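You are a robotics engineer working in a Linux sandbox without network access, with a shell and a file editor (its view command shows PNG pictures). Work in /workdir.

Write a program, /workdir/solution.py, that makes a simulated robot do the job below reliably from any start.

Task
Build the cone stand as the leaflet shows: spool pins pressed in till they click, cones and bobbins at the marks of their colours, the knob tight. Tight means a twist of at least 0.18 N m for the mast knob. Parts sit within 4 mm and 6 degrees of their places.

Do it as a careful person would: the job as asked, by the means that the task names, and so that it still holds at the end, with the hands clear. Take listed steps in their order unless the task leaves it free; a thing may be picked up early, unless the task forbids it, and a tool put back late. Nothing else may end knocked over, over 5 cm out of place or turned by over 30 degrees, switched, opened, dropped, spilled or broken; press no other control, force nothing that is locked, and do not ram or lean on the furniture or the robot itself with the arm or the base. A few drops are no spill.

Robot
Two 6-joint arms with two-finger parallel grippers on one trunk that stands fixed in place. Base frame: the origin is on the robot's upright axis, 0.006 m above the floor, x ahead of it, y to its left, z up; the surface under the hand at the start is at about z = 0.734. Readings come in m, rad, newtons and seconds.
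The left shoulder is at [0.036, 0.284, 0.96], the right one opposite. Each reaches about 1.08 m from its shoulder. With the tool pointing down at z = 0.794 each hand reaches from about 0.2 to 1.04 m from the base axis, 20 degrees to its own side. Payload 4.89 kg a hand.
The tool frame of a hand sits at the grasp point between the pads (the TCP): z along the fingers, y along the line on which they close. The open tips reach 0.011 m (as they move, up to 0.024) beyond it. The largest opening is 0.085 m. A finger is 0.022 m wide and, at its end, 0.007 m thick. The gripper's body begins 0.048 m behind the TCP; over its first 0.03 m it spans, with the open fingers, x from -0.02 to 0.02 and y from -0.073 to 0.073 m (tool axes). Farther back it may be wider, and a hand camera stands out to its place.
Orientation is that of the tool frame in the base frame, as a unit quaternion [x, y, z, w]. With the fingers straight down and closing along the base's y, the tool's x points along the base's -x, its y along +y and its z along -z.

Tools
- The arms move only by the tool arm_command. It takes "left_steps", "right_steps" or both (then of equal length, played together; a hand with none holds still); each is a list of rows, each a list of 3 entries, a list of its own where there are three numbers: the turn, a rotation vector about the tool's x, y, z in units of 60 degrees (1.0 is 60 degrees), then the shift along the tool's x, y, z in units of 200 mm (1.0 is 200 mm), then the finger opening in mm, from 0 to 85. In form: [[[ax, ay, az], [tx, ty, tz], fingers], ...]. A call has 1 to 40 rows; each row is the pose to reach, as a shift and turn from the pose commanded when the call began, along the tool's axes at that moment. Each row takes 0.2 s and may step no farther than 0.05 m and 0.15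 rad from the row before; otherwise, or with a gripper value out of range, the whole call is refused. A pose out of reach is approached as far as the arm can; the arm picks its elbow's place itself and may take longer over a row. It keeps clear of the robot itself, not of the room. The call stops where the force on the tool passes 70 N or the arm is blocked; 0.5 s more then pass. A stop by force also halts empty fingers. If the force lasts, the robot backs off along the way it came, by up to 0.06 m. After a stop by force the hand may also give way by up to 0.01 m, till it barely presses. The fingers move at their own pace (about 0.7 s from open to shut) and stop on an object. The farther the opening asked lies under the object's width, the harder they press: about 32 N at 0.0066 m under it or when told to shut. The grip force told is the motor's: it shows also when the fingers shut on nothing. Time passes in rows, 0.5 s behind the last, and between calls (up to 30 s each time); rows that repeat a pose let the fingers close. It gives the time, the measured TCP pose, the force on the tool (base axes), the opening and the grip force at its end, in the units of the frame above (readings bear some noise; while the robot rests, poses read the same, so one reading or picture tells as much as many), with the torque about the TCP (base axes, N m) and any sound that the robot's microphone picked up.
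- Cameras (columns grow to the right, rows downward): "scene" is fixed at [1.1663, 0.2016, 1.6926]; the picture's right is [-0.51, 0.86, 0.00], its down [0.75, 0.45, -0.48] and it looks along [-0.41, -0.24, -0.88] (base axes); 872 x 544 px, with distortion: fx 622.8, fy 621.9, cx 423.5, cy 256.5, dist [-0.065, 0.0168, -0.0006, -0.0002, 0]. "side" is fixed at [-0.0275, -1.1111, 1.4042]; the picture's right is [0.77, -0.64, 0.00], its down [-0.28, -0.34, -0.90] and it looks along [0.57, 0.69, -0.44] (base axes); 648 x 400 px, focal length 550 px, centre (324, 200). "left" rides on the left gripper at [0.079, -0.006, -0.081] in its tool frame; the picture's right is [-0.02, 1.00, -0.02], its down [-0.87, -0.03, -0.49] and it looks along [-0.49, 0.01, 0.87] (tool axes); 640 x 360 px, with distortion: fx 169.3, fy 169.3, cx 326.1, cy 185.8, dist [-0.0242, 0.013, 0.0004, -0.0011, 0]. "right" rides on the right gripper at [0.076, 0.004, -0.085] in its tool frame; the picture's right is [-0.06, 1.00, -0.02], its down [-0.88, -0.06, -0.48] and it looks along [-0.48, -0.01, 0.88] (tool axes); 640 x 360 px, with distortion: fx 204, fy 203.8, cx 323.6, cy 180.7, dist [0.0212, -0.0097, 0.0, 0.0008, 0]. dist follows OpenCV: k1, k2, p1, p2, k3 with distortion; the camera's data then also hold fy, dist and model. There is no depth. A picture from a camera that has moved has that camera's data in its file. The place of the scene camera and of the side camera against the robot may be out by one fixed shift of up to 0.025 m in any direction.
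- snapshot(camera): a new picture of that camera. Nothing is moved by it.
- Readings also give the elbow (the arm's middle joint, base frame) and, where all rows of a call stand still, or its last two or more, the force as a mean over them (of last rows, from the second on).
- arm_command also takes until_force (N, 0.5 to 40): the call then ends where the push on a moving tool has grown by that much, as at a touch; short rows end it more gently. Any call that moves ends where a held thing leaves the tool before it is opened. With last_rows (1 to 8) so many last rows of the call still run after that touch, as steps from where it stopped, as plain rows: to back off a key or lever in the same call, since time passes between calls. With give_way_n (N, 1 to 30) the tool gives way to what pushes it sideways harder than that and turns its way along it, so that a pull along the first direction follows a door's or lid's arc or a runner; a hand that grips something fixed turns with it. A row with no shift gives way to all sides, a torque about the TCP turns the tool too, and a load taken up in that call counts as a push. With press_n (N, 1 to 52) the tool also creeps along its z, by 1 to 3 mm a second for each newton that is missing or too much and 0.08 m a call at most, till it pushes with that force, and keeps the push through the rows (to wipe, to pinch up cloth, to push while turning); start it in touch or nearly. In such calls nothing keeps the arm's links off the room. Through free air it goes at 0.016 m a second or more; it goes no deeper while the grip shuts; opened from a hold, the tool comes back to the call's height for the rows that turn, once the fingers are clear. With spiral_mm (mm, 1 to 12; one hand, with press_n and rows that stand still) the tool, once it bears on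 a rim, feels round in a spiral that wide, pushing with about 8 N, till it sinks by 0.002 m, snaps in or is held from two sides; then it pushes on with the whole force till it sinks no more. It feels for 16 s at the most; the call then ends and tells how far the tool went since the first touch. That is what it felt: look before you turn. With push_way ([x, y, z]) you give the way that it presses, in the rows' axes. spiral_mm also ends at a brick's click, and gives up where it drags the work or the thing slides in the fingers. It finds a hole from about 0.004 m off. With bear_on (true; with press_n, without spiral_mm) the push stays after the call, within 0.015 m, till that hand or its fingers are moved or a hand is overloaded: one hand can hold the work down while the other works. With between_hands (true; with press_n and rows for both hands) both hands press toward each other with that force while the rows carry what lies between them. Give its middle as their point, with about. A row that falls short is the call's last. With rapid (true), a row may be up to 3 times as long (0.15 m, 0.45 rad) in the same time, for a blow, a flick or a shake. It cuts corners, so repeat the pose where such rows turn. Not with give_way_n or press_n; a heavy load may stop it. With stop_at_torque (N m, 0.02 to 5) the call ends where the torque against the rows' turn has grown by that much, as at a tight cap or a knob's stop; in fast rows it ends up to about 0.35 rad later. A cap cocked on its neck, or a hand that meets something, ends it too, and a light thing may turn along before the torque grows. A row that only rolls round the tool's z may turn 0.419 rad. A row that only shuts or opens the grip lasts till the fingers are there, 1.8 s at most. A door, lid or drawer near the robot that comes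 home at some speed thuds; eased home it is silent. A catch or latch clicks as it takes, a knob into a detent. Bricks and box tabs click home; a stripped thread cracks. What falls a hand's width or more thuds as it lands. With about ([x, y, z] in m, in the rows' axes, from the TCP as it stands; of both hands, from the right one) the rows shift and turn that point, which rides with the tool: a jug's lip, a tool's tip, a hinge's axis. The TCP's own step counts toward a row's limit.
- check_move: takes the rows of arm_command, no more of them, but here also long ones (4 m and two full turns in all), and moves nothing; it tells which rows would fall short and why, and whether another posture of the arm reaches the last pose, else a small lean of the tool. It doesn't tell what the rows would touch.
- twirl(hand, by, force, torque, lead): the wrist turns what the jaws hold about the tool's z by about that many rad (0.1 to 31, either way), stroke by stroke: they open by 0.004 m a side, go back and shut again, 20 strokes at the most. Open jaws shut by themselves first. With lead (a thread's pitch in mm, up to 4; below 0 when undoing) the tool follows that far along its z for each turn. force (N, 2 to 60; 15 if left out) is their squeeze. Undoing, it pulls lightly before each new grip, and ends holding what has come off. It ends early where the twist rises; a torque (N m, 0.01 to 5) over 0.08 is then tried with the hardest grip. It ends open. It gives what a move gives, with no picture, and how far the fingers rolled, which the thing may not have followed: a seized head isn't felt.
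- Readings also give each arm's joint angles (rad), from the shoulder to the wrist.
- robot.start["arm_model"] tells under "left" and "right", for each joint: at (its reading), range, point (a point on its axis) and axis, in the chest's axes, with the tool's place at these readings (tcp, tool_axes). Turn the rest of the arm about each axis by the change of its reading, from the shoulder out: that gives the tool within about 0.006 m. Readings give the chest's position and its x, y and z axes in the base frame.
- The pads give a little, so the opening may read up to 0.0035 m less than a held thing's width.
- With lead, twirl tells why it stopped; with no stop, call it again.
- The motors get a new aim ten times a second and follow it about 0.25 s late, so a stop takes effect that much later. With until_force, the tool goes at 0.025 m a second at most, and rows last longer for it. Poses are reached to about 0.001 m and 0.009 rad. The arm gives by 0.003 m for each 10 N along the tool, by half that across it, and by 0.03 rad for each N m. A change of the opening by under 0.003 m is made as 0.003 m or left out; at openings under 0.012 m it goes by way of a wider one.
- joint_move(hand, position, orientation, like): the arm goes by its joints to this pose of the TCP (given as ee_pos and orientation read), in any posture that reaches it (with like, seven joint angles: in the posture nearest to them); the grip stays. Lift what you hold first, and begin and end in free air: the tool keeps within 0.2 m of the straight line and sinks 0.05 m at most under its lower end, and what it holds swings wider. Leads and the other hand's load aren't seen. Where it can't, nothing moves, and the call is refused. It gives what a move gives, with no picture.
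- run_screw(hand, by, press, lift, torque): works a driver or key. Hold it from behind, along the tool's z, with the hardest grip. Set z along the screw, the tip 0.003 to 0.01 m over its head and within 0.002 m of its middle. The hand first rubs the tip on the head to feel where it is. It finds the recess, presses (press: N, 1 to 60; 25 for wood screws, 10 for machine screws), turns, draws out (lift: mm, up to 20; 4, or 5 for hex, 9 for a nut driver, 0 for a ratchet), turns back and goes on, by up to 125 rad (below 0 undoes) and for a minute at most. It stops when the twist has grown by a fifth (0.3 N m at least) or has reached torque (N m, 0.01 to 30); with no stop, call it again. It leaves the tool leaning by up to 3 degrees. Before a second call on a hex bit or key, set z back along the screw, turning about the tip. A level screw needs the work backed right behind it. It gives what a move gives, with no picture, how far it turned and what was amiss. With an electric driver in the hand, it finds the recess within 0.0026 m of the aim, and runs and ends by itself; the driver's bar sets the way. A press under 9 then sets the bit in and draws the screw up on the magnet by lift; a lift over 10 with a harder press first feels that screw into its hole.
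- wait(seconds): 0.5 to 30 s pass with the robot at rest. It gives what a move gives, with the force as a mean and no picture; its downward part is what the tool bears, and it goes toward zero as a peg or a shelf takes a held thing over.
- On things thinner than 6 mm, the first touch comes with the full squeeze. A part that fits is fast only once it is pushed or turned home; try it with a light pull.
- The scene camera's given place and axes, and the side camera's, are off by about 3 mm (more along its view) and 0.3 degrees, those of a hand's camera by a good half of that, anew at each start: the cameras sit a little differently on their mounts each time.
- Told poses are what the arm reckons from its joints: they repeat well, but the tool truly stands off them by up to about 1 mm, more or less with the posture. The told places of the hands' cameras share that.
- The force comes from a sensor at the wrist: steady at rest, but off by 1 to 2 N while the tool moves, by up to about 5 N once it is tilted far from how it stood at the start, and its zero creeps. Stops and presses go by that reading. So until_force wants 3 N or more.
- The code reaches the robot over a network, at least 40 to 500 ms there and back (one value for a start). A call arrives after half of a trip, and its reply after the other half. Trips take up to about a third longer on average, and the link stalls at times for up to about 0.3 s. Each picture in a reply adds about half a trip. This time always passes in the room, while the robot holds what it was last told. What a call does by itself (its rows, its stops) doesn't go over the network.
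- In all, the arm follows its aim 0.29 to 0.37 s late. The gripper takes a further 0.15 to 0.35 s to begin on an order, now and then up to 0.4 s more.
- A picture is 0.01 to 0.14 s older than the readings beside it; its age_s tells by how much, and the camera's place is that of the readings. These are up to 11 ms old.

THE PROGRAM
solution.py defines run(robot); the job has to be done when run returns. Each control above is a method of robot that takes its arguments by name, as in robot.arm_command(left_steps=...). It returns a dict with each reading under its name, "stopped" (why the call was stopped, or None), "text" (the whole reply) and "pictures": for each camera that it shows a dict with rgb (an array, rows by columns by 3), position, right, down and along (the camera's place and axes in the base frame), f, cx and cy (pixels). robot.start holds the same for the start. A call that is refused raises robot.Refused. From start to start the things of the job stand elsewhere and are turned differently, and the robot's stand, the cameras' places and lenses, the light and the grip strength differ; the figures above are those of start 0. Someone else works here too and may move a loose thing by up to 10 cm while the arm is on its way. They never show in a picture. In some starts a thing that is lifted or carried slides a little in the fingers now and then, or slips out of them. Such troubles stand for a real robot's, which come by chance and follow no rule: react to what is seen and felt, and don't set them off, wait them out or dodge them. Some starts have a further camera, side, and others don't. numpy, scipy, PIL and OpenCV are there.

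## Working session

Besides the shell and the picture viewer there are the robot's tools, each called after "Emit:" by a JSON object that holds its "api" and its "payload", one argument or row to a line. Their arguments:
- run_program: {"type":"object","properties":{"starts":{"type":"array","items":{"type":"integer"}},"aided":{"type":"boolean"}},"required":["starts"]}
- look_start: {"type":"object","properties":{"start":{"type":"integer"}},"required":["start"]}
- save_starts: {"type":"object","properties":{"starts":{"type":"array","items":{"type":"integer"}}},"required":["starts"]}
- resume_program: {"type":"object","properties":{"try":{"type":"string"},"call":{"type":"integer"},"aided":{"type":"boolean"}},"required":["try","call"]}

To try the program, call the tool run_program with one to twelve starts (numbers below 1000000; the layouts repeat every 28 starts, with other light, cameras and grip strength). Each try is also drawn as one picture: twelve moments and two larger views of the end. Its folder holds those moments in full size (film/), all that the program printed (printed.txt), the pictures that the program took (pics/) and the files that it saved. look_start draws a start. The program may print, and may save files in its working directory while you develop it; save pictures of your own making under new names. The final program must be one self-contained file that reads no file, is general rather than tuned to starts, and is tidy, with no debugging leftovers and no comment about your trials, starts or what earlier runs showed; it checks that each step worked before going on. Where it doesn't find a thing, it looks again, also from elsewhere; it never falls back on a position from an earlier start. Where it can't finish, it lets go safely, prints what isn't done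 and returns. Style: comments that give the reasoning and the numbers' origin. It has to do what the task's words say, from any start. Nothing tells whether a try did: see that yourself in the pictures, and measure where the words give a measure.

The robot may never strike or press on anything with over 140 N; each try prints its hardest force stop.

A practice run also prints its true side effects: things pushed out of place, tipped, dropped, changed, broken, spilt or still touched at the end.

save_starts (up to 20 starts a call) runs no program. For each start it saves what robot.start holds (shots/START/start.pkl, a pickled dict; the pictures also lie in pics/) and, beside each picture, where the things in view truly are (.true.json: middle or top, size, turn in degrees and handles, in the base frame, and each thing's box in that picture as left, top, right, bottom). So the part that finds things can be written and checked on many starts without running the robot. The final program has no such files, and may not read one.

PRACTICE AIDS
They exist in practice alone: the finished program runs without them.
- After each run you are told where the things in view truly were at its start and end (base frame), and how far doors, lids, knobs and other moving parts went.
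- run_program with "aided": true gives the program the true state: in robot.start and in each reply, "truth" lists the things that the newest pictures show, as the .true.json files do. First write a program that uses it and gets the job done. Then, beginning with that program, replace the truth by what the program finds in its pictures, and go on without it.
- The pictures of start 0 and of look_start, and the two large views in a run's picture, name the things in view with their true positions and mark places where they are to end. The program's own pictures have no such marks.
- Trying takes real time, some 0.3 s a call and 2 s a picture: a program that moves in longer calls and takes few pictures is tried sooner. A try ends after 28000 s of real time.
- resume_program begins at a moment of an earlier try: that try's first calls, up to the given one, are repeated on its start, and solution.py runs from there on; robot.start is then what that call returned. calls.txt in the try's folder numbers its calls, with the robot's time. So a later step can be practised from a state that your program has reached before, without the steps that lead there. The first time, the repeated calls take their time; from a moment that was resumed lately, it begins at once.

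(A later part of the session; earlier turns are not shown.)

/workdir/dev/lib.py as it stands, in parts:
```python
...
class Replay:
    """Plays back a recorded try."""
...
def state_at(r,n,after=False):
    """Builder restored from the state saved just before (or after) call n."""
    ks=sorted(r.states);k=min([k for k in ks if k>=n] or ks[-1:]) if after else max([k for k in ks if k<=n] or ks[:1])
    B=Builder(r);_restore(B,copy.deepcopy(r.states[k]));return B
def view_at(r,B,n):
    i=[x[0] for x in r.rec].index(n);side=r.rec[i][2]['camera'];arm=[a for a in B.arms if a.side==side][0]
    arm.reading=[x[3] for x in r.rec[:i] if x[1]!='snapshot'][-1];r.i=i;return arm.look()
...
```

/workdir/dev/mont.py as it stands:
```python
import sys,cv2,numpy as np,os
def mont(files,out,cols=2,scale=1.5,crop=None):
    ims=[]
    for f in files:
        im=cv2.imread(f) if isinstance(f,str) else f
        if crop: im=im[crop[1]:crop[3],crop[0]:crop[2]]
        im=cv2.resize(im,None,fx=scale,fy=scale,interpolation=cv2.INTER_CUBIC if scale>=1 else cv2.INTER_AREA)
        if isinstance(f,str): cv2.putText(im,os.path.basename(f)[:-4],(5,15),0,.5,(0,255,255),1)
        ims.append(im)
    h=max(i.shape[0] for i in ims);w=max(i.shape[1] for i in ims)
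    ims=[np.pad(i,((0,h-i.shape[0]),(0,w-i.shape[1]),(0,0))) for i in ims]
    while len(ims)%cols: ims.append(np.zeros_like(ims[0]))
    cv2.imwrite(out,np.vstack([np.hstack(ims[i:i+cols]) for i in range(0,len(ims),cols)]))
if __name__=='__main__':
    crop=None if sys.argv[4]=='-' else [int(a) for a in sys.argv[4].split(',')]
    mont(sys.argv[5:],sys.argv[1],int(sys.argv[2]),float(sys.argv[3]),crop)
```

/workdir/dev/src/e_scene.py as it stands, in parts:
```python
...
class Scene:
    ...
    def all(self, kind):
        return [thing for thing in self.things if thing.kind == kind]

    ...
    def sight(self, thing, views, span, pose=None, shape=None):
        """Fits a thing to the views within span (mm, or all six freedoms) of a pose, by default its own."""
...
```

```bash
cd /workdir && export OMP_NUM_THREADS=1 OPENBLAS_NUM_THREADS=1 && cat > dev/merits.py <<'EOF'
# merits.py kinds glob : merit percentiles in single glances for things present / gone / not yet in their seat
exec(open('/workdir/dev/lib.py').read())
from collections import defaultdict
D=defaultdict(list);kinds=sys.argv[1].split(',')
for d in sorted(sum([glob.glob('/workdir/runs/'+g) for g in sys.argv[2:]],[])):
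    r=Replay(os.path.basename(d))
    if len(r.states)<15: continue
    ks=sorted(r.states);F=[t.frame for t in state_at(r,0).scene.things];L=[t.frame for t in state_at(r,9999).scene.things]
    for k0,k1 in zip(ks,ks[1:]):
        B=state_at(r,k0);S=B.scene;N=[t.frame for t in state_at(r,k1).scene.things]
        busy=[t for t,f in zip(S.things,N) if f is not None and norm((f-t.frame)[:3,3])>4]
        for n in [n for n in r.files if k0<n<=k1][:3]:
            v=view_at(r,B,n)
            for t,f,l in zip(S.things,F,L):
                if t.kind not in kinds or t in busy or t.local is None: continue
                for tag,p in (('here' if not t.parent else 'seated',t.frame),('gone',f),('empty',l)):
                    if tag in('gone','empty') and min(norm((p-u.frame)[:2,3]) for u in S.all(t.kind))<30: continue
                    if tag=='empty' and any(norm((p-f2)[:2,3])<30 for u,f2 in zip(S.things,N) if u in busy): continue
                    if norm(p[:3,3]-v.eye)>420: continue
                    s=S.sight(t,[v],0.7,p)
                    if s.share>.6: D[str(t),tag].append(s.merit)
for k in sorted(D): print(*k,len(D[k]),np.percentile(D[k],[0,2,10,50,90,98,100]))
EOF
(python dev/merits.py bobbin,knob,pin,mast '011*' > /tmp/a.txt & python dev/merits.py holder,cone,bar,cradle,rack,foot,leaflet '011*' > /tmp/b.txt; wait); cat /tmp/a.txt /tmp/b.txt
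```

```text
knob empty 12 [-0.   -0.    0.    0.    0.01  0.06  0.08]
knob here 141 [0.34 0.66 0.83 0.93 1.   1.04 1.06]
knob seated 1 [0.56 0.56 0.56 0.56 0.56 0.56 0.56]
mast empty 35 [-0.06 -0.01  0.04  0.09  0.18  0.25  0.28]
mast here 2 [0.62 0.62 0.63 0.65 0.67 0.67 0.67]
mast seated 12 [0.06 0.07 0.11 0.17 0.27 0.3  0.31]
pin empty 139 [-0.07 -0.02  0.    0.08  0.17  0.31  0.42]
pin gone 174 [-0.15 -0.08  0.    0.15  0.29  0.41  0.52]
pin seated 204 [-0.12 -0.08  0.18  0.58  0.75  0.82  0.87]
pink bobbin empty 20 [ 0.  0.  0.  0.  0. -0.  0.]
pink bobbin gone 74 [-0.   -0.   -0.    0.    0.    0.    0.09]
pink bobbin here 7 [0.82 0.83 0.87 0.98 1.   1.01 1.01]
pink bobbin seated 106 [0.   0.32 0.73 0.88 1.   1.02 1.03]
purple bobbin empty 11 [0.   0.   0.   0.06 0.61 0.62 0.62]
purple bobbin gone 112 [-0. -0. -0.  0.  0.  0.  0.]
purple bobbin here 24 [0.   0.   0.68 0.96 1.03 1.05 1.06]
purple bobbin seated 109 [0.1  0.23 0.66 0.85 0.95 0.99 1.02]
bar empty 13 [-0.   -0.    0.    0.    0.18  0.19  0.19]
bar gone 1 [0. 0. 0. 0. 0. 0. 0.]
bar here 46 [0.61 0.69 0.74 0.83 0.91 0.93 0.96]
bar seated 14 [0.68 0.69 0.72 0.76 0.8  0.83 0.84]
blue cone empty 48 [-0.01 -0.   -0.    0.    0.02  0.25  0.33]
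blue cone gone 15 [-0. -0. -0.  0.  0.  0.  0.]
blue cone here 63 [0.53 0.7  0.79 0.92 0.97 0.97 1.02]
blue cone seated 29 [0.63 0.69 0.86 0.92 0.97 0.99 0.99]
cradle here 24 [0.33 0.33 0.39 0.7  0.78 0.88 0.92]
foot empty 17 [0.1  0.11 0.12 0.13 0.15 0.16 0.16]
foot gone 7 [0.08 0.08 0.08 0.13 0.16 0.16 0.16]
foot here 76 [0.65 0.66 0.7  0.79 0.83 0.85 0.86]
green cone empty 67 [-0.   -0.   -0.    0.    0.    0.01  0.02]
green cone gone 29 [-0.   -0.   -0.    0.    0.    0.01  0.01]
green cone here 42 [0.51 0.59 0.8  0.88 0.98 0.99 1.  ]
green cone seated 43 [0.   0.   0.73 0.93 0.98 1.   1.  ]
holder empty 246 [-0.03 -0.    0.   -0.    0.06  0.09  0.18]
holder gone 152 [-0.   -0.   -0.    0.    0.    0.01  0.06]
holder here 191 [0.   0.   0.8  0.91 0.98 1.03 1.05]
holder seated 158 [ 0.    0.   -0.    0.73  0.91  0.95  0.98]
leaflet here 73 [0.55 0.6  0.73 0.88 1.   1.03 1.04]
rack here 71 [0.38 0.84 0.91 0.98 1.03 1.07 1.12]
red cone empty 54 [-0.   -0.   -0.    0.    0.02  0.17  0.19]
red cone gone 8 [-0. -0. -0.  0.  0.  0.  0.]
red cone here 28 [0.53 0.66 0.78 0.89 0.96 0.99 1.  ]
red cone seated 29 [0.66 0.73 0.84 0.91 1.   1.02 1.02]
yellow cone empty 60 [-0.05 -0.01 -0.    0.    0.01  0.11  0.15]
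yellow cone gone 25 [-0.01 -0.01 -0.    0.    0.    0.    0.  ]
yellow cone here 20 [0.76 0.78 0.83 0.9  0.97 0.98 0.99]
yellow cone seated 43 [0.   0.44 0.75 1.   1.03 1.05 1.05]
```

```bash
cd /workdir && ls dev dev/src && wc -l dev/src/*.py && cat dev/src/a_head.py dev/src/b_shapes.py
```

```text
dev:
base.py
build.sh
calls.py
collect1.py
ed.py
feas.py
handm.py
kin.py
knob.py
lg
lib.py
m1.py
m2.py
meas.py
meas2.py
merits.py
mkscenes.py
mont.py
pics.py
plantest.py
scenes
slips.py
sm
src
src_v1
vis.py
wrap.py
x_knob.py

dev/src:
a_head.py
b_shapes.py
c_vision.py
d_body.py
e_scene.py
f_plan.py
g_job.py
   79 dev/src/a_head.py
  215 dev/src/b_shapes.py
  309 dev/src/c_vision.py
  263 dev/src/d_body.py
  294 dev/src/e_scene.py
  207 dev/src/f_plan.py
  558 dev/src/g_job.py
 1925 total
"""Builds the cone stand in the leaflet's order.

Bobbins, spool pins, cone holders, cones, mast, guide bar, knob.

Every thing has a small model of convex solids and edges. The models are matched
to the hand cameras' pictures to find the things, to see how a part sits in the
fingers and to check its seat, and they make the height map in which grips and
paths are planned. Lengths are in mm, angles in rad and forces in N; frames are
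4 x 4 matrices.
"""
import copy
import itertools
from collections import namedtuple
from functools import cached_property, lru_cache

import cv2
import numpy as np
from numpy.linalg import inv, norm
from scipy import fft, ndimage
from scipy.optimize import linear_sum_assignment
from scipy.spatial import ConvexHull
from scipy.spatial.transform import Rotation

UP = np.array([0.0, 0.0, 1.0])
DEG = np.pi / 180


class Setback(Exception):
    """A step did not work out; after a new look it may be tried again."""


class Jam(Setback):
    """The held part does not go into its seat."""


# ---------------------------------------------------------------- frames

def frame(at=(0, 0, 0), turn=(0, 0, 0)):
    """The frame at a point, turned by a rotation vector."""
    result = np.eye(4)
    result[:3, :3] = cv2.Rodrigues(np.array(turn, float))[0]
    result[:3, 3] = at
    return result


def zoom(scale):
    return np.diag([scale, scale, scale, 1.0])


def apply(pose, points):
    return np.asarray(points, float) @ pose[:3, :3].T + pose[:3, 3]


def unit(vectors):
    return vectors / (norm(vectors, axis=-1, keepdims=True) + 1e-12)


def wrap(angle, period=2 * np.pi):
    return (angle + period / 2) % period - period / 2


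def heading(pose):
    return np.arctan2(pose[1, 0], pose[0, 0])


def tilt(pose):
    return np.arccos(np.clip(pose[2, 2], -1, 1))


def circle(radius, z, at=(0, 0), count=24):
    angle = np.arange(count) * 2 * np.pi / count
    return np.c_[at[0] + radius * np.cos(angle), at[1] + radius * np.sin(angle), np.full(count, z)]


def oblong(half_x, half_y, z, at=(0, 0)):
    return np.array([(at[0] + i * half_x, at[1] + j * half_y, z)
                     for i, j in ((1, 1), (-1, 1), (-1, -1), (1, -1))], float)


# ---------------------------------------------------------------- models

class Solid:
    """A convex body, as corners and as bounding planes (normal, offset)."""

    def __init__(self, corners, planes=None):
        self.corners = np.asarray(corners, float)
        self.planes = np.unique(ConvexHull(self.corners).equations.round(5), axis=0) if planes is None else planes
        self.middle = (self.corners.min(0) + self.corners.max(0)) / 2
        self.radius = norm(self.corners - self.middle, axis=1).max()

    def moved(self, pose):
        return Solid(apply(pose, self.corners), self.planes @ inv(pose))


def hidden(points, eye, solids, grow):
    """Which points have one of the solids, grown by a margin, between them and the eye."""
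    result = np.zeros(len(points), bool)
    rays = eye - points
    along = unit(rays)
    for solid in solids:
        offset = eye - solid.middle
        near = np.flatnonzero(offset @ offset - (along @ offset) ** 2 < (solid.radius + 2 * abs(grow)) ** 2)
        if len(near):
            normals = solid.planes[:, :3].T
            rate = rays[near] @ normals + 1e-9
            crossing = (grow - points[near] @ normals - solid.planes[:, 3]) / rate
            enters = np.where(rate < 0, crossing, 0).max(1)
            leaves = np.where(rate > 0, crossing, 1).min(1)
            result[near] |= enters < leaves
    return result


class Shape:
    """A thing's solids, its edges (rows of point and tangent) and its spots (point, tone, paint)."""

    def __init__(self, scale=1.0, spacing=3.0):
        self.scale, self.spacing = scale, spacing
        self.solids, self.drums = [], []
        self.lines = np.zeros((0, 6))
        self.spots = np.zeros((0, 5))

    def stroke(self, start, end):
        count = max(2, int(norm(end - start) / self.spacing))
        share = np.linspace(0, 1, count + 2)[1:-1, None]
        return np.c_[(start + share * (end - start)) * self.scale, np.tile(unit(end - start), (count, 1))]

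    def line(self, start, end):
        self.lines = np.vstack([self.lines, self.stroke(np.array(start, float), np.array(end, float))])
        return self

    def loop(self, corners):
        for start, end in zip(corners, np.roll(corners, 1, axis=0)):
            self.line(start, end)
        return self

    def ring(self, radius, z, at=(0, 0)):
        count = max(10, int(2 * np.pi * radius / self.spacing))
        tangents = np.cross(UP, circle(1, 0, count=count))
        self.lines = np.vstack([self.lines, np.c_[circle(radius, z, at, count) * self.scale, tangents]])
        return self

    def body(self, *corners):
        self.solids.append(Solid(np.vstack(corners) * self.scale))
        return self

    def drum(self, low, high, at=(0, 0)):
        """A round body between two (radius, z); its outline depends on the viewer."""
        self.drums.append((low, high, np.array(at, float)))
        return self.body(circle(*low, at), circle(*high, at))

    def block(self, half_x, half_y, bottom, top, at=(0, 0)):
        low, high = oblong(half_x, half_y, bottom, at), oblong(half_x, half_y, top, at)
        for start, end in zip(low, high):
            self.line(start, end)
        return self.loop(low).loop(high).body(low, high)

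    def mark(self, *points, tone=0.0, paint=0.0):
        """Spots that are light (tone over 0) or dark, or that bear the thing's colour (paint over 0) or don't."""
        points = np.vstack(points) * self.scale
        self.spots = np.vstack([self.spots, np.c_[points, np.tile((tone, paint), (len(points), 1)) / len(points)]])
        return self

    def edges(self, eye):
        """The edges that the shape itself does not hide from an eye given in its own frame."""
        found = [self.lines]
        for (r0, z0), (r1, z1), at in self.drums:
            away = eye / self.scale - (*at, z0)
            facing = (r0 + (r1 - r0) / (z1 - z0) * away[2]) / (norm(away[:2]) + 1e-9)
            if abs(facing) < 1:
                for angle in np.arctan2(away[1], away[0]) + np.arccos(facing) * np.array([-1, 1]):
                    out = np.array([np.cos(angle), np.sin(angle)])
                    found.append(self.stroke(np.r_[at + r0 * out, z0], np.r_[at + r1 * out, z1]))
        found = np.vstack(found)
        return found[~hidden(found[:, :3], eye, self.solids, -0.15)]

    @cached_property
    def corners(self):
        return np.vstack([solid.corners for solid in self.solids])

    @cached_property
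    def surface(self):
        return skin(self.solids, 4)

    @cached_property
    def height(self):
        return self.corners[:, 2].max()

    @cached_property
    def radius(self):
        return norm(self.corners[:, :2], axis=1).max()


# The kit's nominal measures, taken from close-up pictures. All of its parts share one
# scale, which is measured on the foot. Each origin is the middle of the underside.
PLATE_TOP, BOSS_TOP, SOCKET_TOP = 14, 30, 44
BOSSES = [(78 * k, -2.5) for k in (-1.5, -0.5, 0.5, 1.5)]
DOTS = [(x, -47.5) for x, _ in BOSSES]
PEGS = [(-78, -54.5), (78, -54.5)]
SOCKET = (0, 53.5)
MAST_SHOULDER = 165
RACK_PINS = [(47 + 40 * k - 82, 0, 5) for k in range(4)]
RACK_MAST = (-82, 0, 5)


def foot_shape(scale):
    foot = Shape(scale, 4)
    rounded = [circle(18, z, at[:2], 16) for at in oblong(137, 54.5, 0) for z in (0, PLATE_TOP - 1)]
    foot.body(*rounded).body(oblong(140, 70, 0), oblong(140, 70, PLATE_TOP))
    for side in (-1, 1):
        foot.line((-135, 72.5 * side, 13), (135, 72.5 * side, 13)).line((155 * side, -53, 13), (155 * side, 53, 13))
    for boss, dot in zip(BOSSES, DOTS):
        foot.drum((16, PLATE_TOP), (16, BOSS_TOP), boss).ring(16, PLATE_TOP, boss).ring(16, BOSS_TOP, boss)
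        foot.ring(4.3, BOSS_TOP, boss).ring(7, 14.3, dot)
    for peg in PEGS:
        foot.drum((2.5, PLATE_TOP), (2.5, 35), peg).ring(10.8, 14.3, peg).ring(14, 14.3, peg)
    return foot.block(14.3, 10.3, PLATE_TOP, SOCKET_TOP, SOCKET).loop(oblong(9.3, 5.3, SOCKET_TOP, SOCKET))


def bar_shape(scale):
    # Long straight edges are found all over the room, so the hub and the white eyelets get most of the points.
    bar = Shape(scale, 10).block(135, 7, 0, 12)
    bar.spacing = 2
    bar.block(12.25, 9.75, 0, 12).loop(oblong(6.25, 3.9, 12))
    for x, _ in BOSSES:
        bar.ring(5, 13, (x, 0)).ring(2.4, 13, (x, 0))
        bar.mark(circle(3.5, 13, (x, 0), 6), tone=1).mark((x - 12, 0, 12), (x + 12, 0, 12), tone=-1)
    return bar.line((135, -7, 12), (135, 7, 12)).line((-135, -7, 12), (-135, 7, 12))


def wheel_shape(scale, radius, height):
    wheel = Shape(scale, 2).drum((radius - 0.2, 0), (radius - 0.2, height))
    wheel.ring(radius, 0.5).ring(radius, height).ring(3, height)
    return wheel.mark(circle(radius - 3.5, height), paint=1).mark(circle(radius + 12, height), paint=-0.5)


def pin_shape(scale):
    pin = Shape(scale, 2).drum((3.9, 2), (3.9, 73)).drum((2, 0), (3.9, 2)).drum((3.9, 73), (2, 75))
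    return pin.ring(3.4, 1).ring(3.4, 74)


def holder_shape(scale):
    holder = Shape(scale).drum((26, 0), (26, 4)).drum((17.5, 4), (14.8, 32)).drum((14.8, 32), (12, 35))
    holder.ring(26, 4).ring(17.5, 4).ring(12.5, 35).ring(4.4, 35)
    return holder.mark(circle(9, 35), tone=1).mark(circle(1.5, 35, count=6), tone=-1)


def cone_shape(scale):
    cone = Shape(scale).drum((22, 0), (21, 10)).drum((28.2, 10), (20.7, 88)).drum((14, 88), (13, 100))
    cone.ring(28.2, 10).ring(20.7, 88).ring(13, 100).ring(9.3, 100)
    return cone.mark(circle(22.6, 70), circle(18, 88), paint=1)


def mast_shape(scale):
    mast = Shape(scale, 4).block(9, 5, 0, MAST_SHOULDER)
    mast.spacing = 1.5
    return mast.block(6, 3.75, MAST_SHOULDER, 175.5).drum((2.6, 175.5), (2.6, 190)).ring(2.3, 190)


def rack_shape(scale):
    rack = Shape(scale, 5).block(82.5, 25, 0, 24.5, (22.5, 0)).block(22.5, 25, 0, 4, (-82.5, 0))
    rack.block(14.6, 10.8, 4, 29, RACK_MAST)
    return rack.mark(*[oblong(x, 16, 24.5, (22.5, 0)) for x in (15, 45, 75)], paint=1)


def cradle_shape(scale, upturned):
    plate, ridge = ((10, 14), (0, 10)) if upturned else ((0, 4), (4, 14))
    cradle = Shape(scale, 5).block(90, 25, *plate).block(5, 25, *ridge, (-70, 0)).block(5, 25, *ridge, (70, 0))
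    return cradle.mark(*[oblong(x, 16, plate[1]) for x in (15, 45, 84)], paint=1)


def leaflet_shape():
    """An A3 sheet (420 x 297) that leans back by 30 degrees on a strut; its lower part is in view."""
    leaflet = Shape(1, 8).body([(x, y, z) for x, z in ((0, 0), (0, 2), (148, 259), (220, 0)) for y in (-210, 210)])
    return leaflet.line((0, -210, 2), (0, 210, 2)).line((0, -210, 2), (74, -210, 130.5)).line((0, 210, 2), (74, 210, 130.5))


def carton_shape():
    """The carton is only to be avoided: room for it on any face, round the middle of its colour."""
    carton = Shape().body(circle(90, 0, count=12), circle(90, 140, count=12))
    return carton.mark(*[circle(radius, z, count=8) for radius in (10, 25) for z in (25, 50)], paint=1)


@lru_cache(maxsize=None)
def shapes_of(kind, scale):
    """The shapes in which a kind of thing may show on the table."""
    if kind == "cradle":
        return [cradle_shape(scale, False), cradle_shape(scale, True)]
    makers = {"foot": foot_shape, "bar": bar_shape, "pin": pin_shape, "holder": holder_shape, "cone": cone_shape,
              "mast": mast_shape, "rack": rack_shape,
              "bobbin": lambda s: wheel_shape(s, 10.5, 12), "knob": lambda s: wheel_shape(s, 13.3, 14.5),
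              "leaflet": lambda s: leaflet_shape(), "carton": lambda s: carton_shape()}
    return [makers[kind](scale)]
```

```bash
cd /workdir && cat dev/src/c_vision.py
```

```text
# ---------------------------------------------------------------- pictures

# Hues in degrees, measured against the table's colour, which takes out each camera's cast.
HUES = {"red": 2, "orange": 24, "wood": 29, "yellow": 51, "green": 118, "teal": -172, "blue": -143,
        "purple": -84, "pink": -30}


class View:
    """One picture, with its camera's frame, its arm's side and tool frame, and the hand's solids."""

    def __init__(self, picture, camera, side=None, hand=(), tool=None):
        self.rgb = np.asarray(picture["rgb"], np.uint8)
        self.focal = np.array([picture["f"], picture.get("fy", picture["f"])])
        # The told centre counts from the picture's corner, OpenCV from the first pixel's middle.
        self.centre = np.array([picture["cx"], picture["cy"]]) - 0.5
        self.lens = np.array(picture.get("dist", np.zeros(5)), float)
        self.size = np.array(self.rgb.shape[1::-1])
        self.camera, self.side, self.hand, self.tool = camera, side, list(hand), tool

    @property
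    def eye(self):
        return self.camera[:3, 3]

    def without_hand(self):
        """The same view with nothing taken to be hidden by the fingers."""
        view = copy.copy(self)
        view.hand = []
        return view

    def project(self, points):
        local = (points - self.eye) @ self.camera[:3, :3]
        depth = np.maximum(local[..., 2], 1e-3)
        x, y = local[..., 0] / depth, local[..., 1] / depth
        k1, k2, p1, p2, k3 = self.lens
        # Beyond the picture's corners the lens polynomial would fold points back in.
        r2 = np.minimum(x * x + y * y, self.widest)
        x, y = np.clip(x, -9, 9), np.clip(y, -9, 9)
        swell = 1 + r2 * (k1 + r2 * (k2 + r2 * k3))
        return np.stack([x * swell + 2 * p1 * x * y + p2 * (r2 + 2 * x * x),
                         y * swell + 2 * p2 * x * y + p1 * (r2 + 2 * y * y)], -1) * self.focal + self.centre

    @cached_property
    def widest(self):
        """The squared slope of a ray up to which the lens model still spreads rays outward."""
        k1, k2, _, _, k3 = self.lens
        r2 = np.linspace(0, 9, 91)
        return r2[np.cumprod(1 + r2 * (3 * k1 + r2 * (5 * k2 + r2 * 7 * k3)) > 0.2).sum() - 1]

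    def inside(self, pixels, border=4):
        return ((pixels > border) & (pixels < self.size - 1 - border)).all(-1)

    def sees(self, points, blockers=()):
        seen = self.inside(self.project(points))
        seen[seen] = ~hidden(points[seen], self.eye, [*self.hand, *blockers], 1.0)
        return seen

    @cached_property
    def smooth(self):
        return cv2.GaussianBlur(self.rgb.astype(np.float32), (0, 0), 0.7)

    @cached_property
    def grain(self):
        """Each pixel's edge direction as (cos, sin) of twice its angle, fading to 0 in the noise.

        A faint edge counts as much as a strong one, so light and colour cast do not matter.
        """
        tone = np.sqrt(self.smooth + 4)
        dx, dy = cv2.Scharr(tone, -1, 1, 0) / 32, cv2.Scharr(tone, -1, 0, 1) / 32
        power = (dx * dx + dy * dy).sum(-1)
        field = np.dstack([(dx * dx - dy * dy).sum(-1), (2 * dx * dy).sum(-1)])
        # An edge's blurred flanks are held down against its crest.
        crest = cv2.dilate(power, np.ones((3, 3), np.uint8))
        return field / (0.7 * power + 0.3 * crest + 3 * np.median(power) + 1e-3)[..., None]

    def grain_in_space(self):
        """Per pixel the six terms of the quadratic form that rates a 3-D tangent against its edge."""
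        pixels = np.dstack(np.meshgrid(*map(np.arange, self.size)))
        rays = np.dstack([(pixels - self.centre) / self.focal, np.ones(pixels.shape[:2])])
        rays = unit(rays).astype(np.float32)
        angle = np.arctan2(self.grain[..., 1], self.grain[..., 0]) / 2
        across = unit(np.cross(rays, np.dstack([-np.sin(angle), np.cos(angle), 0 * angle])))
        axes = self.camera[:3, :3].T.astype(np.float32)
        form = squares(np.cross(rays, across) @ axes) - squares(across @ axes)
        return form * norm(self.grain, axis=-1, keepdims=True)

    @cached_property
    def tint(self):
        """Per pixel: how light it is against its surroundings (-1 to 1), and its colour as a 2-D vector."""
        light = np.log(self.smooth + 12)
        red, green, blue = np.moveaxis(light - np.median(light[::4, ::4][self.clear_of_hand[::4, ::4] > 0], 0), -1, 0)
        around = cv2.resize(ndimage.median_filter(light[4::8, 4::8].mean(-1), 9), tuple(self.size))
        return np.dstack([np.tanh(2 * (light.mean(-1) - around)), red - (green + blue) / 2, 0.866 * (green - blue)])

    @cached_property
    def clear_of_hand(self):
        mask = np.ones(self.rgb.shape[:2], np.float32)
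        for solid in self.hand:
            ahead = solid.corners[(solid.corners - self.eye) @ self.camera[:3, 2] > 10]
            if len(ahead) > 2:
                cv2.fillConvexPoly(mask, cv2.convexHull(self.project(ahead).astype(np.int32)), 0)
        return cv2.erode(mask, np.ones((9, 9), np.uint8))


def sample(image, pixels, how=cv2.INTER_LINEAR):
    """The image's values at a two-dimensional array of pixels; 0 outside."""
    return cv2.remap(image, pixels.astype(np.float32), None, how)


def painted(tint, colour):
    """How well tints show a colour, 0 to 1. Hues scatter by some 10 degrees; greys stay under a length of 0.12."""
    chroma = tint[..., 1] + 1j * tint[..., 2]
    miss = wrap(np.angle(chroma) - HUES.get(colour, 0) * DEG)
    return abs(chroma) ** 2 / (abs(chroma) ** 2 + 0.2 ** 2) * np.exp(-0.5 * (miss / (17 * DEG)) ** 2)


def likeness(shape, pose, colour, views, blockers=()):
    """How well the pictures show the shape's light, dark and coloured spots: 0 by chance, 1 at best.

    A shape without spots gets a value that neither passes nor fails it.
    """
    if not len(shape.spots):
        return 0.25
    points = apply(pose, shape.spots[:, :3])
    shown, counts = np.zeros((len(points), 2)), np.zeros(len(points))
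    for view in views:
        seen = view.sees(points, blockers)
        if len(shape.lines):
            seen &= ~hidden(shape.spots[:, :3], apply(inv(pose), view.eye), shape.solids, -0.3)
        if seen.any():
            tint = sample(view.tint, view.project(points[None, seen]))[0]
            shown[seen] += np.c_[tint[:, 0], painted(tint, colour)]
            counts += seen
    return (shown * shape.spots[:, 3:]).sum() / (counts @ abs(shape.spots[:, 3:]).sum(1) + 1e-9)


def squares(vectors):
    """Six terms whose dot product for two vectors is the square of theirs."""
    x, y, z = np.moveaxis(vectors, -1, 0)
    return np.stack([x * x, y * y, z * z, 2 ** 0.5 * x * y, 2 ** 0.5 * x * z, 2 ** 0.5 * y * z], -1)


class Trace:
    """A shape's visible edge points in one view, and how they move with the unknowns of a fit."""

    def __init__(self, shape, place, values, view, blockers):
        self.view, self.place, self.values = view, place, values
        pose = place(values, view)
        edges = shape.edges(apply(inv(pose), view.eye))
        self.edges = edges[view.sees(apply(pose, edges[:, :3]), blockers)]
        self.points = apply(pose, self.edges[:, :3])
        self.share = len(self.edges) / max(len(edges), 1)
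        self.pixels = view.project(self.points)
        tangents = unit(view.project(self.points + 0.1 * self.edges[:, 3:] @ pose[:3, :3].T) - self.pixels)
        self.normals = tangents[:, ::-1] * (1, -1)

    @cached_property
    def by_shift(self):
        """Pixels per mm of shift, as (point, 2, 3)."""
        return np.stack([self.view.project(self.points + 0.1 * axis) - self.pixels for axis in np.eye(3)], -1) / 0.1

    @cached_property
    def by_value(self):
        """Pixels per unit of each unknown, as (point, 2, unknown)."""
        shifts = [apply(self.place(self.values + 1e-4 * step, self.view), self.edges[:, :3]) - self.points
                  for step in np.eye(len(self.values))]
        return self.by_shift @ np.stack(shifts, -1) / 1e-4

    def agreement(self, trials=None):
        """For each trial set of values and each point: 1 on an edge of the right direction, 0 on none."""
        pixels = self.pixels[None]
        if trials is not None:
            pixels = pixels + np.tensordot(trials - self.values, self.by_value, (1, 2))
        x, y = self.normals.T
        grain = sample(self.view.grain, pixels)
        return grain[..., 0] * (x * x - y * y) + grain[..., 1] * 2 * x * y

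    def misses(self, values, reach):
        """How many pixels along its normal each point lies from the likeliest edge, and that edge's weight."""
        steps = np.arange(-reach - 1, reach + 1.1, 0.5)
        pixels = self.pixels + self.by_value @ (values - self.values)
        profile = sample(self.view.smooth, pixels[:, None] + steps[:, None] * self.normals[:, None], cv2.INTER_CUBIC)
        slope = norm(profile[:, 2:] - profile[:, :-2], axis=2)
        before, here, after, steps = slope[:, :-2], slope[:, 1:-1], slope[:, 2:], steps[2:-2]
        appeal = (here >= before) * (here > after) * np.sqrt(here) * np.exp(-(steps / reach) ** 2)
        best = np.arange(len(pixels)), appeal.argmax(1)
        vertex = (before[best] - after[best]) / np.minimum(before[best] - 2 * here[best] + after[best], -1e-6)
        # Slopes under about 3 grey levels a pixel are mostly grain.
        weight = (appeal[best] > 0) * here[best] ** 2 / (here[best] ** 2 + 9)
        return steps[best[1]] + np.clip(vertex, -1, 1) / 4, weight


Match = namedtuple("Match", "values score share")


def fit(shape, place, spread, views, blockers=(), roam=1.0, play=0.3, rounds=1):
    """Lays a shape's edges on the pictures' edges.

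    place(values, view) is the shape's frame for the unknown values, which are expected within
    spread of 0; roam times that range is combed first. Each view may be off by play mm.
    The match's score runs from 0 (chance) to 1; its share adds up how much of the shape each view shows.
    """
    spread = np.array(spread, float)
    values = np.zeros(len(spread))

    def trace_all():
        traces = [Trace(shape, place, values, view, blockers) for view in views
                  if view.inside(view.project(apply(place(values, view), shape.lines[:, :3]))).any()]
        return [trace for trace in traces if len(trace.edges) >= 8]

    traces = trace_all()
    if traces and roam:
        dice = np.random.default_rng(0)
        best = values[None]
        for width in (1.0, 0.4, 0.15):
            trials = best[dice.integers(len(best), size=250)] + dice.normal(size=(250, len(spread))) * spread * roam * width
            trials = np.vstack([best, trials])
            merit = np.hstack([trace.agreement(trials) for trace in traces]).mean(1)
            best = trials[np.argsort(0.004 * ((trials / spread) ** 2).sum(1) - merit)[:6]]
        values = best[0]
        traces = trace_all()
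    for reaches in [(5, 4, 3)] * (rounds - 1) + [(3, 2.5, 2), (2, 1.5, 1.5)]:
        for reach in reaches:
            system, pull = np.diag(spread ** -2), -values / spread ** 2
            for trace in traces:
                miss, weight = trace.misses(values, reach)
                weight = weight / (1 + (3 * miss / reach) ** 2)
                slopes = np.einsum("ni,nik->nk", trace.normals, np.dstack([trace.by_value, trace.by_shift]))
                full, drive = (slopes.T * weight) @ slopes, (slopes.T * weight) @ miss
                # The view's own shift is solved for and dropped (Schur complement).
                taken = full[:-3, -3:] @ inv(full[-3:, -3:] + np.eye(3) / play ** 2)
                system = system + full[:-3, :-3] - taken @ full[-3:, :-3]
                pull = pull + drive[:-3] - taken @ drive[-3:]
            values = values + np.linalg.solve(system, pull)
        traces = trace_all()
    if not traces:
        return Match(values, 0.0, 0.0)
    return Match(values, np.hstack([trace.agreement() for trace in traces]).mean(), sum(t.share for t in traces))


def nudged(pose, values):
    """A frame shifted along the base's axes and turned about them: values are x, y, z, yaw, roll, pitch."""
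    x, y, z, yaw, roll, pitch = np.r_[values, np.zeros(6 - len(values))]
    result = frame(turn=(roll, pitch, yaw)) @ pose
    result[:3, 3] = pose[:3, 3] + (x, y, z)
    return result


class Sweep:
    """Looks for shapes all over an area of the table, in many views at once.

    The views' edges are cast onto level planes and averaged there, so that only what truly lies at
    a plane's height stays sharp. A shape's edges are then correlated with the planes that they lie in.
    """

    CELL = 2.0
    LAYER = 4.0

    def __init__(self, views):
        self.sources = []
        for view in views:
            terms = np.dstack([view.grain_in_space(), view.tint, view.clear_of_hand]) * view.clear_of_hand[..., None]
            self.sources.append((view, [(500 * part).astype(np.int16) for part in np.split(terms, (3, 6), 2)]))

    def plane(self, grid, z, colour, coarse):
        """A level plane's six edge terms, its tone and how well it shows the colour."""
        points = np.dstack([grid, np.full(grid.shape[:2], z)])
        total = 0
        for view, images in self.sources:
            pixels = cv2.resize(view.project(points).astype(np.float32), None, fx=2, fy=2)
            total = total + cv2.merge([sample(image, pixels, cv2.INTER_NEAREST) for image in images])
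        total = cv2.resize(total, None, fx=1 / coarse, fy=1 / coarse).astype(np.float32) / 500
        mean = total[..., :9] / (total[..., 9:] + 0.5)
        mean[..., 7] = painted(mean[..., 6:], colour)
        return np.moveaxis(mean[..., :8], -1, 0)

    def candidates(self, area, shape, colour, rest, yaws, count):
        """The likeliest frames in an area (low and high corner) for a shape that lies as the frame rest does."""
        counts = [fft.next_fast_len(int(span / self.CELL / 2) + 1) for span in area[1] - area[0]]
        # Projecting every second cell is enough; the pixels in between are interpolated.
        grid = area[0] + self.CELL * (2 * np.dstack(np.meshgrid(*map(np.arange, counts), indexing="ij")) + 0.5)
        lines = shape.edges(apply(inv(rest), rest[:3, 3] + (-50, -50, 1000)))
        points = apply(rest, np.vstack([lines[:, :3], shape.spots[:, :3]]))
        turns = np.array([frame(turn=yaw * UP)[:3, :3].T for yaw in yaws])
        terms = np.zeros((len(yaws), len(points), 8))
        terms[:, :len(lines), :6] = squares(lines[:, 3:] @ rest[:3, :3].T @ turns) / max(len(lines), 1)
        terms[:, len(lines):, 6:] = 0.5 * shape.spots[:, 3:] / (abs(shape.spots[:, 3:]).sum() + 1e-9)
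        coarse = 1 if len(yaws) <= 12 else 2
        cell, size = self.CELL * coarse, tuple(2 * np.array(counts) // coarse)
        cells = np.round(-(points @ turns)[..., :2] / cell).astype(int) % size
        layers = np.round(points[:, 2] / self.LAYER)
        spectra = [0] * len(yaws)
        for layer in np.unique(layers):
            rows = layers == layer
            plane = self.plane(grid, points[rows, 2].mean(), colour, coarse)
            for term in np.flatnonzero(abs(terms[:, rows]).max((0, 1)) > 1e-4):
                seen = fft.rfft2(plane[term])
                for index in range(len(yaws)):
                    kernel = np.zeros(size, np.float32)
                    np.add.at(kernel, tuple(cells[index, rows].T), terms[index, rows, term])
                    spectra[index] = spectra[index] + fft.rfft2(kernel) * seen
        merits = np.array([fft.irfft2(spectra.pop(0), size) for _ in yaws])
        best = merits.max(0)
        peaks = np.argwhere(best == ndimage.maximum_filter(best, 5))
        peaks = peaks[np.argsort(-best[tuple(peaks.T)])[:count]]
        first = area[0] + (cell - self.CELL) / 2
        return [frame((*(first + cell * np.array([i, j])), 0), yaws[merits[:, i, j].argmax()] * UP) @ rest
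                for i, j in peaks]
```

```bash
cd /workdir && cat dev/src/d_body.py
```

```text
# ---------------------------------------------------------------- the robot's body
# A hand's pose is the row (x, y, z, yaw, lean). The fingers always close along a level line.
# At yaw 0 and lean 0 they point down, with the camera on the robot's side; a lean tips them
# about the closing line towards the yaw's direction.

def tool_axes(poses):
    yaw, lean = poses[..., 3], poses[..., 4, None]
    ahead = np.stack([np.cos(yaw), np.sin(yaw), 0 * yaw], -1)
    return np.stack([-np.cos(lean) * ahead - np.sin(lean) * UP, np.cross(UP, ahead),
                     np.sin(lean) * ahead - np.cos(lean) * UP], -1)


def tool_frame(pose):
    result = frame(pose[:3])
    result[:3, :3] = tool_axes(pose)
    return result


def tool_pose(frames, pivot=(0, 0, 0)):
    """The nearest poses to tool frames that leave the pivot, a point of the tool, where it is."""
    yaw = np.arctan2(-frames[..., 0, 1], frames[..., 1, 1])
    lean = np.arctan2(frames[..., 0, 2] * np.cos(yaw) + frames[..., 1, 2] * np.sin(yaw), -frames[..., 2, 2])
    poses = np.concatenate([frames[..., :3, 3], np.stack([yaw, lean], -1)], -1)
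    poses[..., :3] += (frames[..., :3, :3] - tool_axes(poses)) @ np.array(pivot, float)
    return poses


def shifted(pose, by):
    return pose + np.r_[by, 0, 0]


def raised(pose, by):
    return shifted(pose, by * UP)


def carried(poses, points):
    """Points of the tool in the base frame, as (pose, point, 3)."""
    return points @ np.swapaxes(tool_axes(poses), 1, 2) + poses[:, None, :3]


def tip_length(opening):
    """How far the tips reach beyond the TCP: 11 mm when open, 24 mm when shut, on 57 mm links."""
    return 24.3 - 57.15 + np.sqrt(57.15 ** 2 - (opening / 2 - 5.2) ** 2)


def finger_solids(opening, tip=None):
    """The two pads, the two linkages and the palm, as outlined in the scene camera's pictures."""
    y, tip, shut = opening / 2, tip or tip_length(opening), 1 - opening / 85

    def prism(half_x, side, outline):
        return Solid([(x, side * across, z) for across, z in outline for x in (-half_x, half_x)])

    pad = [(y, tip), (y + 7.5, tip), (y + 14, tip - 20), (y + 14, tip - 38), (y, tip - 38)]
    links = [(y + 1, tip - 38), (y + 14, tip - 38), (y + 32, tip - 46), (68 - 7 * shut, 27 * shut - 92),
             (30, -90), (6, -78), (y + 1, tip - 46)]
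    palm = [oblong(20, 18, -63), oblong(20, 42, -80), circle(38, -95, count=12), circle(38, -142, count=12)]
    return [prism(11, 1, pad), prism(11, -1, pad), prism(19.5, 1, links), prism(19.5, -1, links), Solid(np.vstack(palm))]


def pad_edges(opening):
    """What the hand's camera shows of the pads: 22 x 37.5 mm, 1.2 mm of dark rubber on a light plate."""
    pads, tip = Shape(spacing=1), tip_length(opening)
    for side in (-1, 1):
        face, seam, back = side * (opening / 2 + np.array([0, 1.25, 6.45]))
        pads.line((-11, face, tip - 30), (-11, face, tip - 6)).line((-6, face, tip), (6, face, tip))
        pads.line((11, seam, tip - 36), (11, seam, tip - 6)).line((11, back, tip - 36), (11, back, tip - 14))
        pads.line((11, seam, tip - 37.5), (11, back, tip - 37.5))
    return pads


def skin(solids, spacing):
    """Points all over the solids' surfaces, about that far apart."""
    points = []
    for solid in solids:
        for triangle in solid.corners[ConvexHull(solid.corners).simplices]:
            count = int(2 * norm(np.ptp(triangle, axis=0)) / spacing) + 1
            i, j = np.triu_indices(count + 1)
            points.append(np.c_[i, j - i, count - j] @ triangle / count)
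    points = np.vstack(points)
    points = points[np.unique(np.round(points / spacing), axis=0, return_index=True)[1]]
    return np.vstack([points] + [solid.corners for solid in solids])


class Limb:
    """An arm's measures, from the start's arm model: what it reaches and what room it takes."""

    # The links' housings lie within this distance of the lines between the joints.
    GIRTH = 52

    def __init__(self, start, side):
        model = start["arm_model"][side]
        joints, axes = 1000 * np.array(model["point"]), np.array(model["axis"])
        self.side = side
        self.shoulder = 1000 * np.array(start["chest position"]) + joints[0]
        self.upper = norm(np.cross(joints[3] - joints[1], axes[1]))
        self.fore = norm(joints[4] - joints[3])
        self.offset = (joints[5] - joints[0]) @ axes[1]
        self.wrist = abs((joints[6] - joints[5]) @ axes[5])
        self.tool = abs((1000 * np.array(model["tcp"]) - joints[5]) @ axes[6])
        self.roll_limit = model["range"][6][1]
        self.mount = inv(told_tool(start, side)) @ told_camera(start["pictures"][side])
        housing = apply(self.mount, np.vstack([oblong(15, 15, 0), oblong(15, 15, -26)]))
        bracket = np.vstack([housing[4:], oblong(5, 15, -115, (35, 0)), oblong(5, 15, -142, (35, 0))])
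        plug = np.vstack([oblong(14, 20, z, (-44, 0)) for z in (-130, -85)])
        self.fittings = skin([Solid(housing), Solid(bracket), Solid(plug)], 9)

    @lru_cache(maxsize=None)
    def hand_points(self, opening, shut_to):
        """Points on the pads, as long as they get while shutting, and points on the rest of the hand."""
        solids = finger_solids(opening, tip_length(shut_to))
        return skin(solids[:2], 5), np.vstack([skin(solids[2:], 9), self.fittings])

    def posture(self, poses):
        """For each pose: the reach to spare in mm, the last joint's angle, and the joints from the hand up."""
        axes = tool_axes(poses)
        hand = poses[:, :3] - self.tool * axes[..., 2]
        out = hand - self.shoulder
        swing = np.arctan2(out[:, 1], out[:, 0]) - np.arcsin(np.clip(self.offset / norm(out[:, :2], axis=1), -1, 1))
        across = np.c_[-np.sin(swing), np.cos(swing), 0 * swing]
        ahead = unit(np.cross(axes[..., 2], across))
        wrist = hand - self.wrist * ahead
        span = wrist - self.offset * across - self.shoulder
        length = norm(span, axis=1, keepdims=True)
        along = (length ** 2 + self.upper ** 2 - self.fore ** 2) / (2 * length)
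        rise = np.sqrt(np.maximum(self.upper ** 2 - along ** 2, 0))
        elbow = self.shoulder + (along * span + rise * np.cross(span, across)) / length
        roll = np.arctan2((ahead * axes[..., 1]).sum(1), -(ahead * axes[..., 0]).sum(1))
        joints = [hand + 90 * axes[..., 2], hand, wrist, self.shoulder + span, elbow]
        return self.upper + self.fore - length[:, 0], roll, joints

    def reaches(self, poses, spare=10):
        """Also rules out fingers that point along the elbow's axis, where the wrist locks, or back at the forearm."""
        left, roll, (fingers, hand, wrist, cuff, _) = self.posture(poses)
        sideways = (unit(fingers - hand) * unit(wrist - cuff)).sum(1)
        return (left > spare) & (abs(roll) < self.roll_limit - 0.06) & (abs(sideways) < 0.88) & (unit(wrist - hand)[:, 2] < 0.8)

    def bones(self, poses):
        """Points along the wrist's and the forearm's middle lines, which run on 20 mm past each joint."""
        joints = self.posture(poses)[2]
        return np.concatenate([np.linspace(start - 20 * unit(end - start), end + 20 * unit(end - start), count, axis=1)
                               for start, end, count in zip(joints, joints[1:], (5, 5, 6, 12))], 1)

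    def unwound(self, poses):
        """The same poses with the yaw on the turn that the last joint can take."""
        out = poses[..., :3] - self.tool * tool_axes(poses)[..., 2] - self.shoulder
        swing = np.arctan2(out[..., 1], out[..., 0]) - self.offset / norm(out[..., :2], axis=-1)
        poses = poses.copy()
        poses[..., 3] = swing + wrap(poses[..., 3] - swing)
        return poses

    def drawn_in(self, poses):
        """The same poses, pulled towards the shoulder where they are out of reach."""
        poses = poses.copy()
        for _ in range(4):
            short = np.maximum(7 - self.posture(poses)[0], 0)
            poses[:, :2] += short[:, None] * unit(self.shoulder[:2] - poses[:, :2])
        return poses


def told_tool(reply, side):
    return frame(1000 * np.array(reply[side + "_ee_pos"]), Rotation.from_quat(reply[side + "_orientation"]).as_rotvec())


def told_camera(picture):
    axes = np.array([picture["right"], picture["down"], picture["along"]]).T
    return frame(1000 * np.array(picture["position"]), Rotation.from_matrix(axes).as_rotvec())


def straight(start, end, stride=40.0):
    """Poses from start (left out) to end, within a row's limits of 50 mm and 0.15 rad."""
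    count = int(max(norm(end[:3] - start[:3]) / stride, norm(end[3:] - start[3:]) / 0.13)) + 1
    return np.linspace(start, end, count + 1)[1:]


class Arm(Limb):
    """Moves one arm and takes its camera's pictures."""

    def __init__(self, robot, side):
        super().__init__(robot.start, side)
        self.robot, self.reading = robot, robot.start
        self.opening = 85
        self.held = self.grip = None
        self.clicked = False
        # Where the pads and the camera truly are against their told frames; see Scene.calibrate.
        self.pad_error, self.camera_error = np.eye(4), np.eye(4)
        # At rest the hand is in front of its own shoulder, short of the table and of the other arm's way.
        self.rest = np.r_[self.shoulder + (360, 0, 80), 0, 0]

    @property
    def frame(self):
        return told_tool(self.reading, self.side) @ self.pad_error

    @property
    def pose(self):
        return self.unwound(tool_pose(self.frame))

    @property
    def width(self):
        return 1000 * self.reading[self.side + "_gripper_width"]

    @property
    def torque(self):
        return np.array(self.reading[self.side + "_torque"])

    def command(self, steps, **options):
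        """Plays frames given in the tool's present one. True if the call ended early."""
        steps = [self.pad_error @ step @ inv(self.pad_error) for step in steps]
        rows = [[(Rotation.from_matrix(step[:3, :3]).as_rotvec() / (60 * DEG)).tolist(),
                 (step[:3, 3] / 200).tolist(), float(self.opening)] for step in steps]
        try:
            self.reading = self.robot.arm_command(**{self.side + "_steps": rows}, **options)
        except self.robot.Refused as refusal:
            raise Setback(f"a move was refused: {refusal}") from refusal
        stopped = self.reading["stopped"] or ""
        self.clicked |= "snap" in str(self.reading.get("heard"))
        if self.held and ("left the tool" in stopped or self.width < 3):
            part, self.held = self.held, None
            part.attach(None)
            part.lost = True
            raise Setback(f"the {part} slipped out of the fingers")
        if stopped and not options:
            raise Setback(f"the {self.side} arm was stopped: {stopped}")
        return bool(stopped)

    def move(self, poses, **options):
        """Goes through poses, one a row, reckoned from the measured pose so that errors don't add up."""
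        # 22 rows keep a call's whole turn under half a revolution.
        for first in range(0, len(poses), 22):
            if self.command([inv(self.frame) @ tool_frame(pose) for pose in poses[first:first + 22]], **options):
                return True
        return False

    def go(self, pose):
        self.move([*straight(self.pose, pose, 25), pose])

    def lift(self, by):
        self.go(self.drawn_in(raised(self.pose, by)[None])[0])

    def feel(self, stops, goal, force, pace):
        """Pauses at each of the stops, then nears a goal by pace mm a row. True if it met that much force.

        Plain calls land some 0.4 mm off at random; calls that watch the force don't, so they also serve for fine aim.
        """
        poses = [self.pose]
        for stop in stops:
            poses += [*straight(poses[-1], stop, 20), stop]
        return self.command([inv(self.frame) @ tool_frame(pose) for pose in [*poses[1:], *straight(poses[-1], goal, pace)]],
                            until_force=force)

    def fingers(self, opening):
        if opening != self.opening:
            self.opening = opening
            self.command([np.eye(4)] * 2)

    def look(self, wide=False):
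        """A picture; for a wide one empty fingers open out of the way."""
        if wide and not self.held:
            self.fingers(85)
        picture = self.robot.snapshot(camera=self.side)["pictures"][self.side]
        hand = [solid.moved(self.frame) for solid in finger_solids(self.width)]
        return View(picture, told_camera(picture) @ self.camera_error, self.side, hand, self.frame)
```

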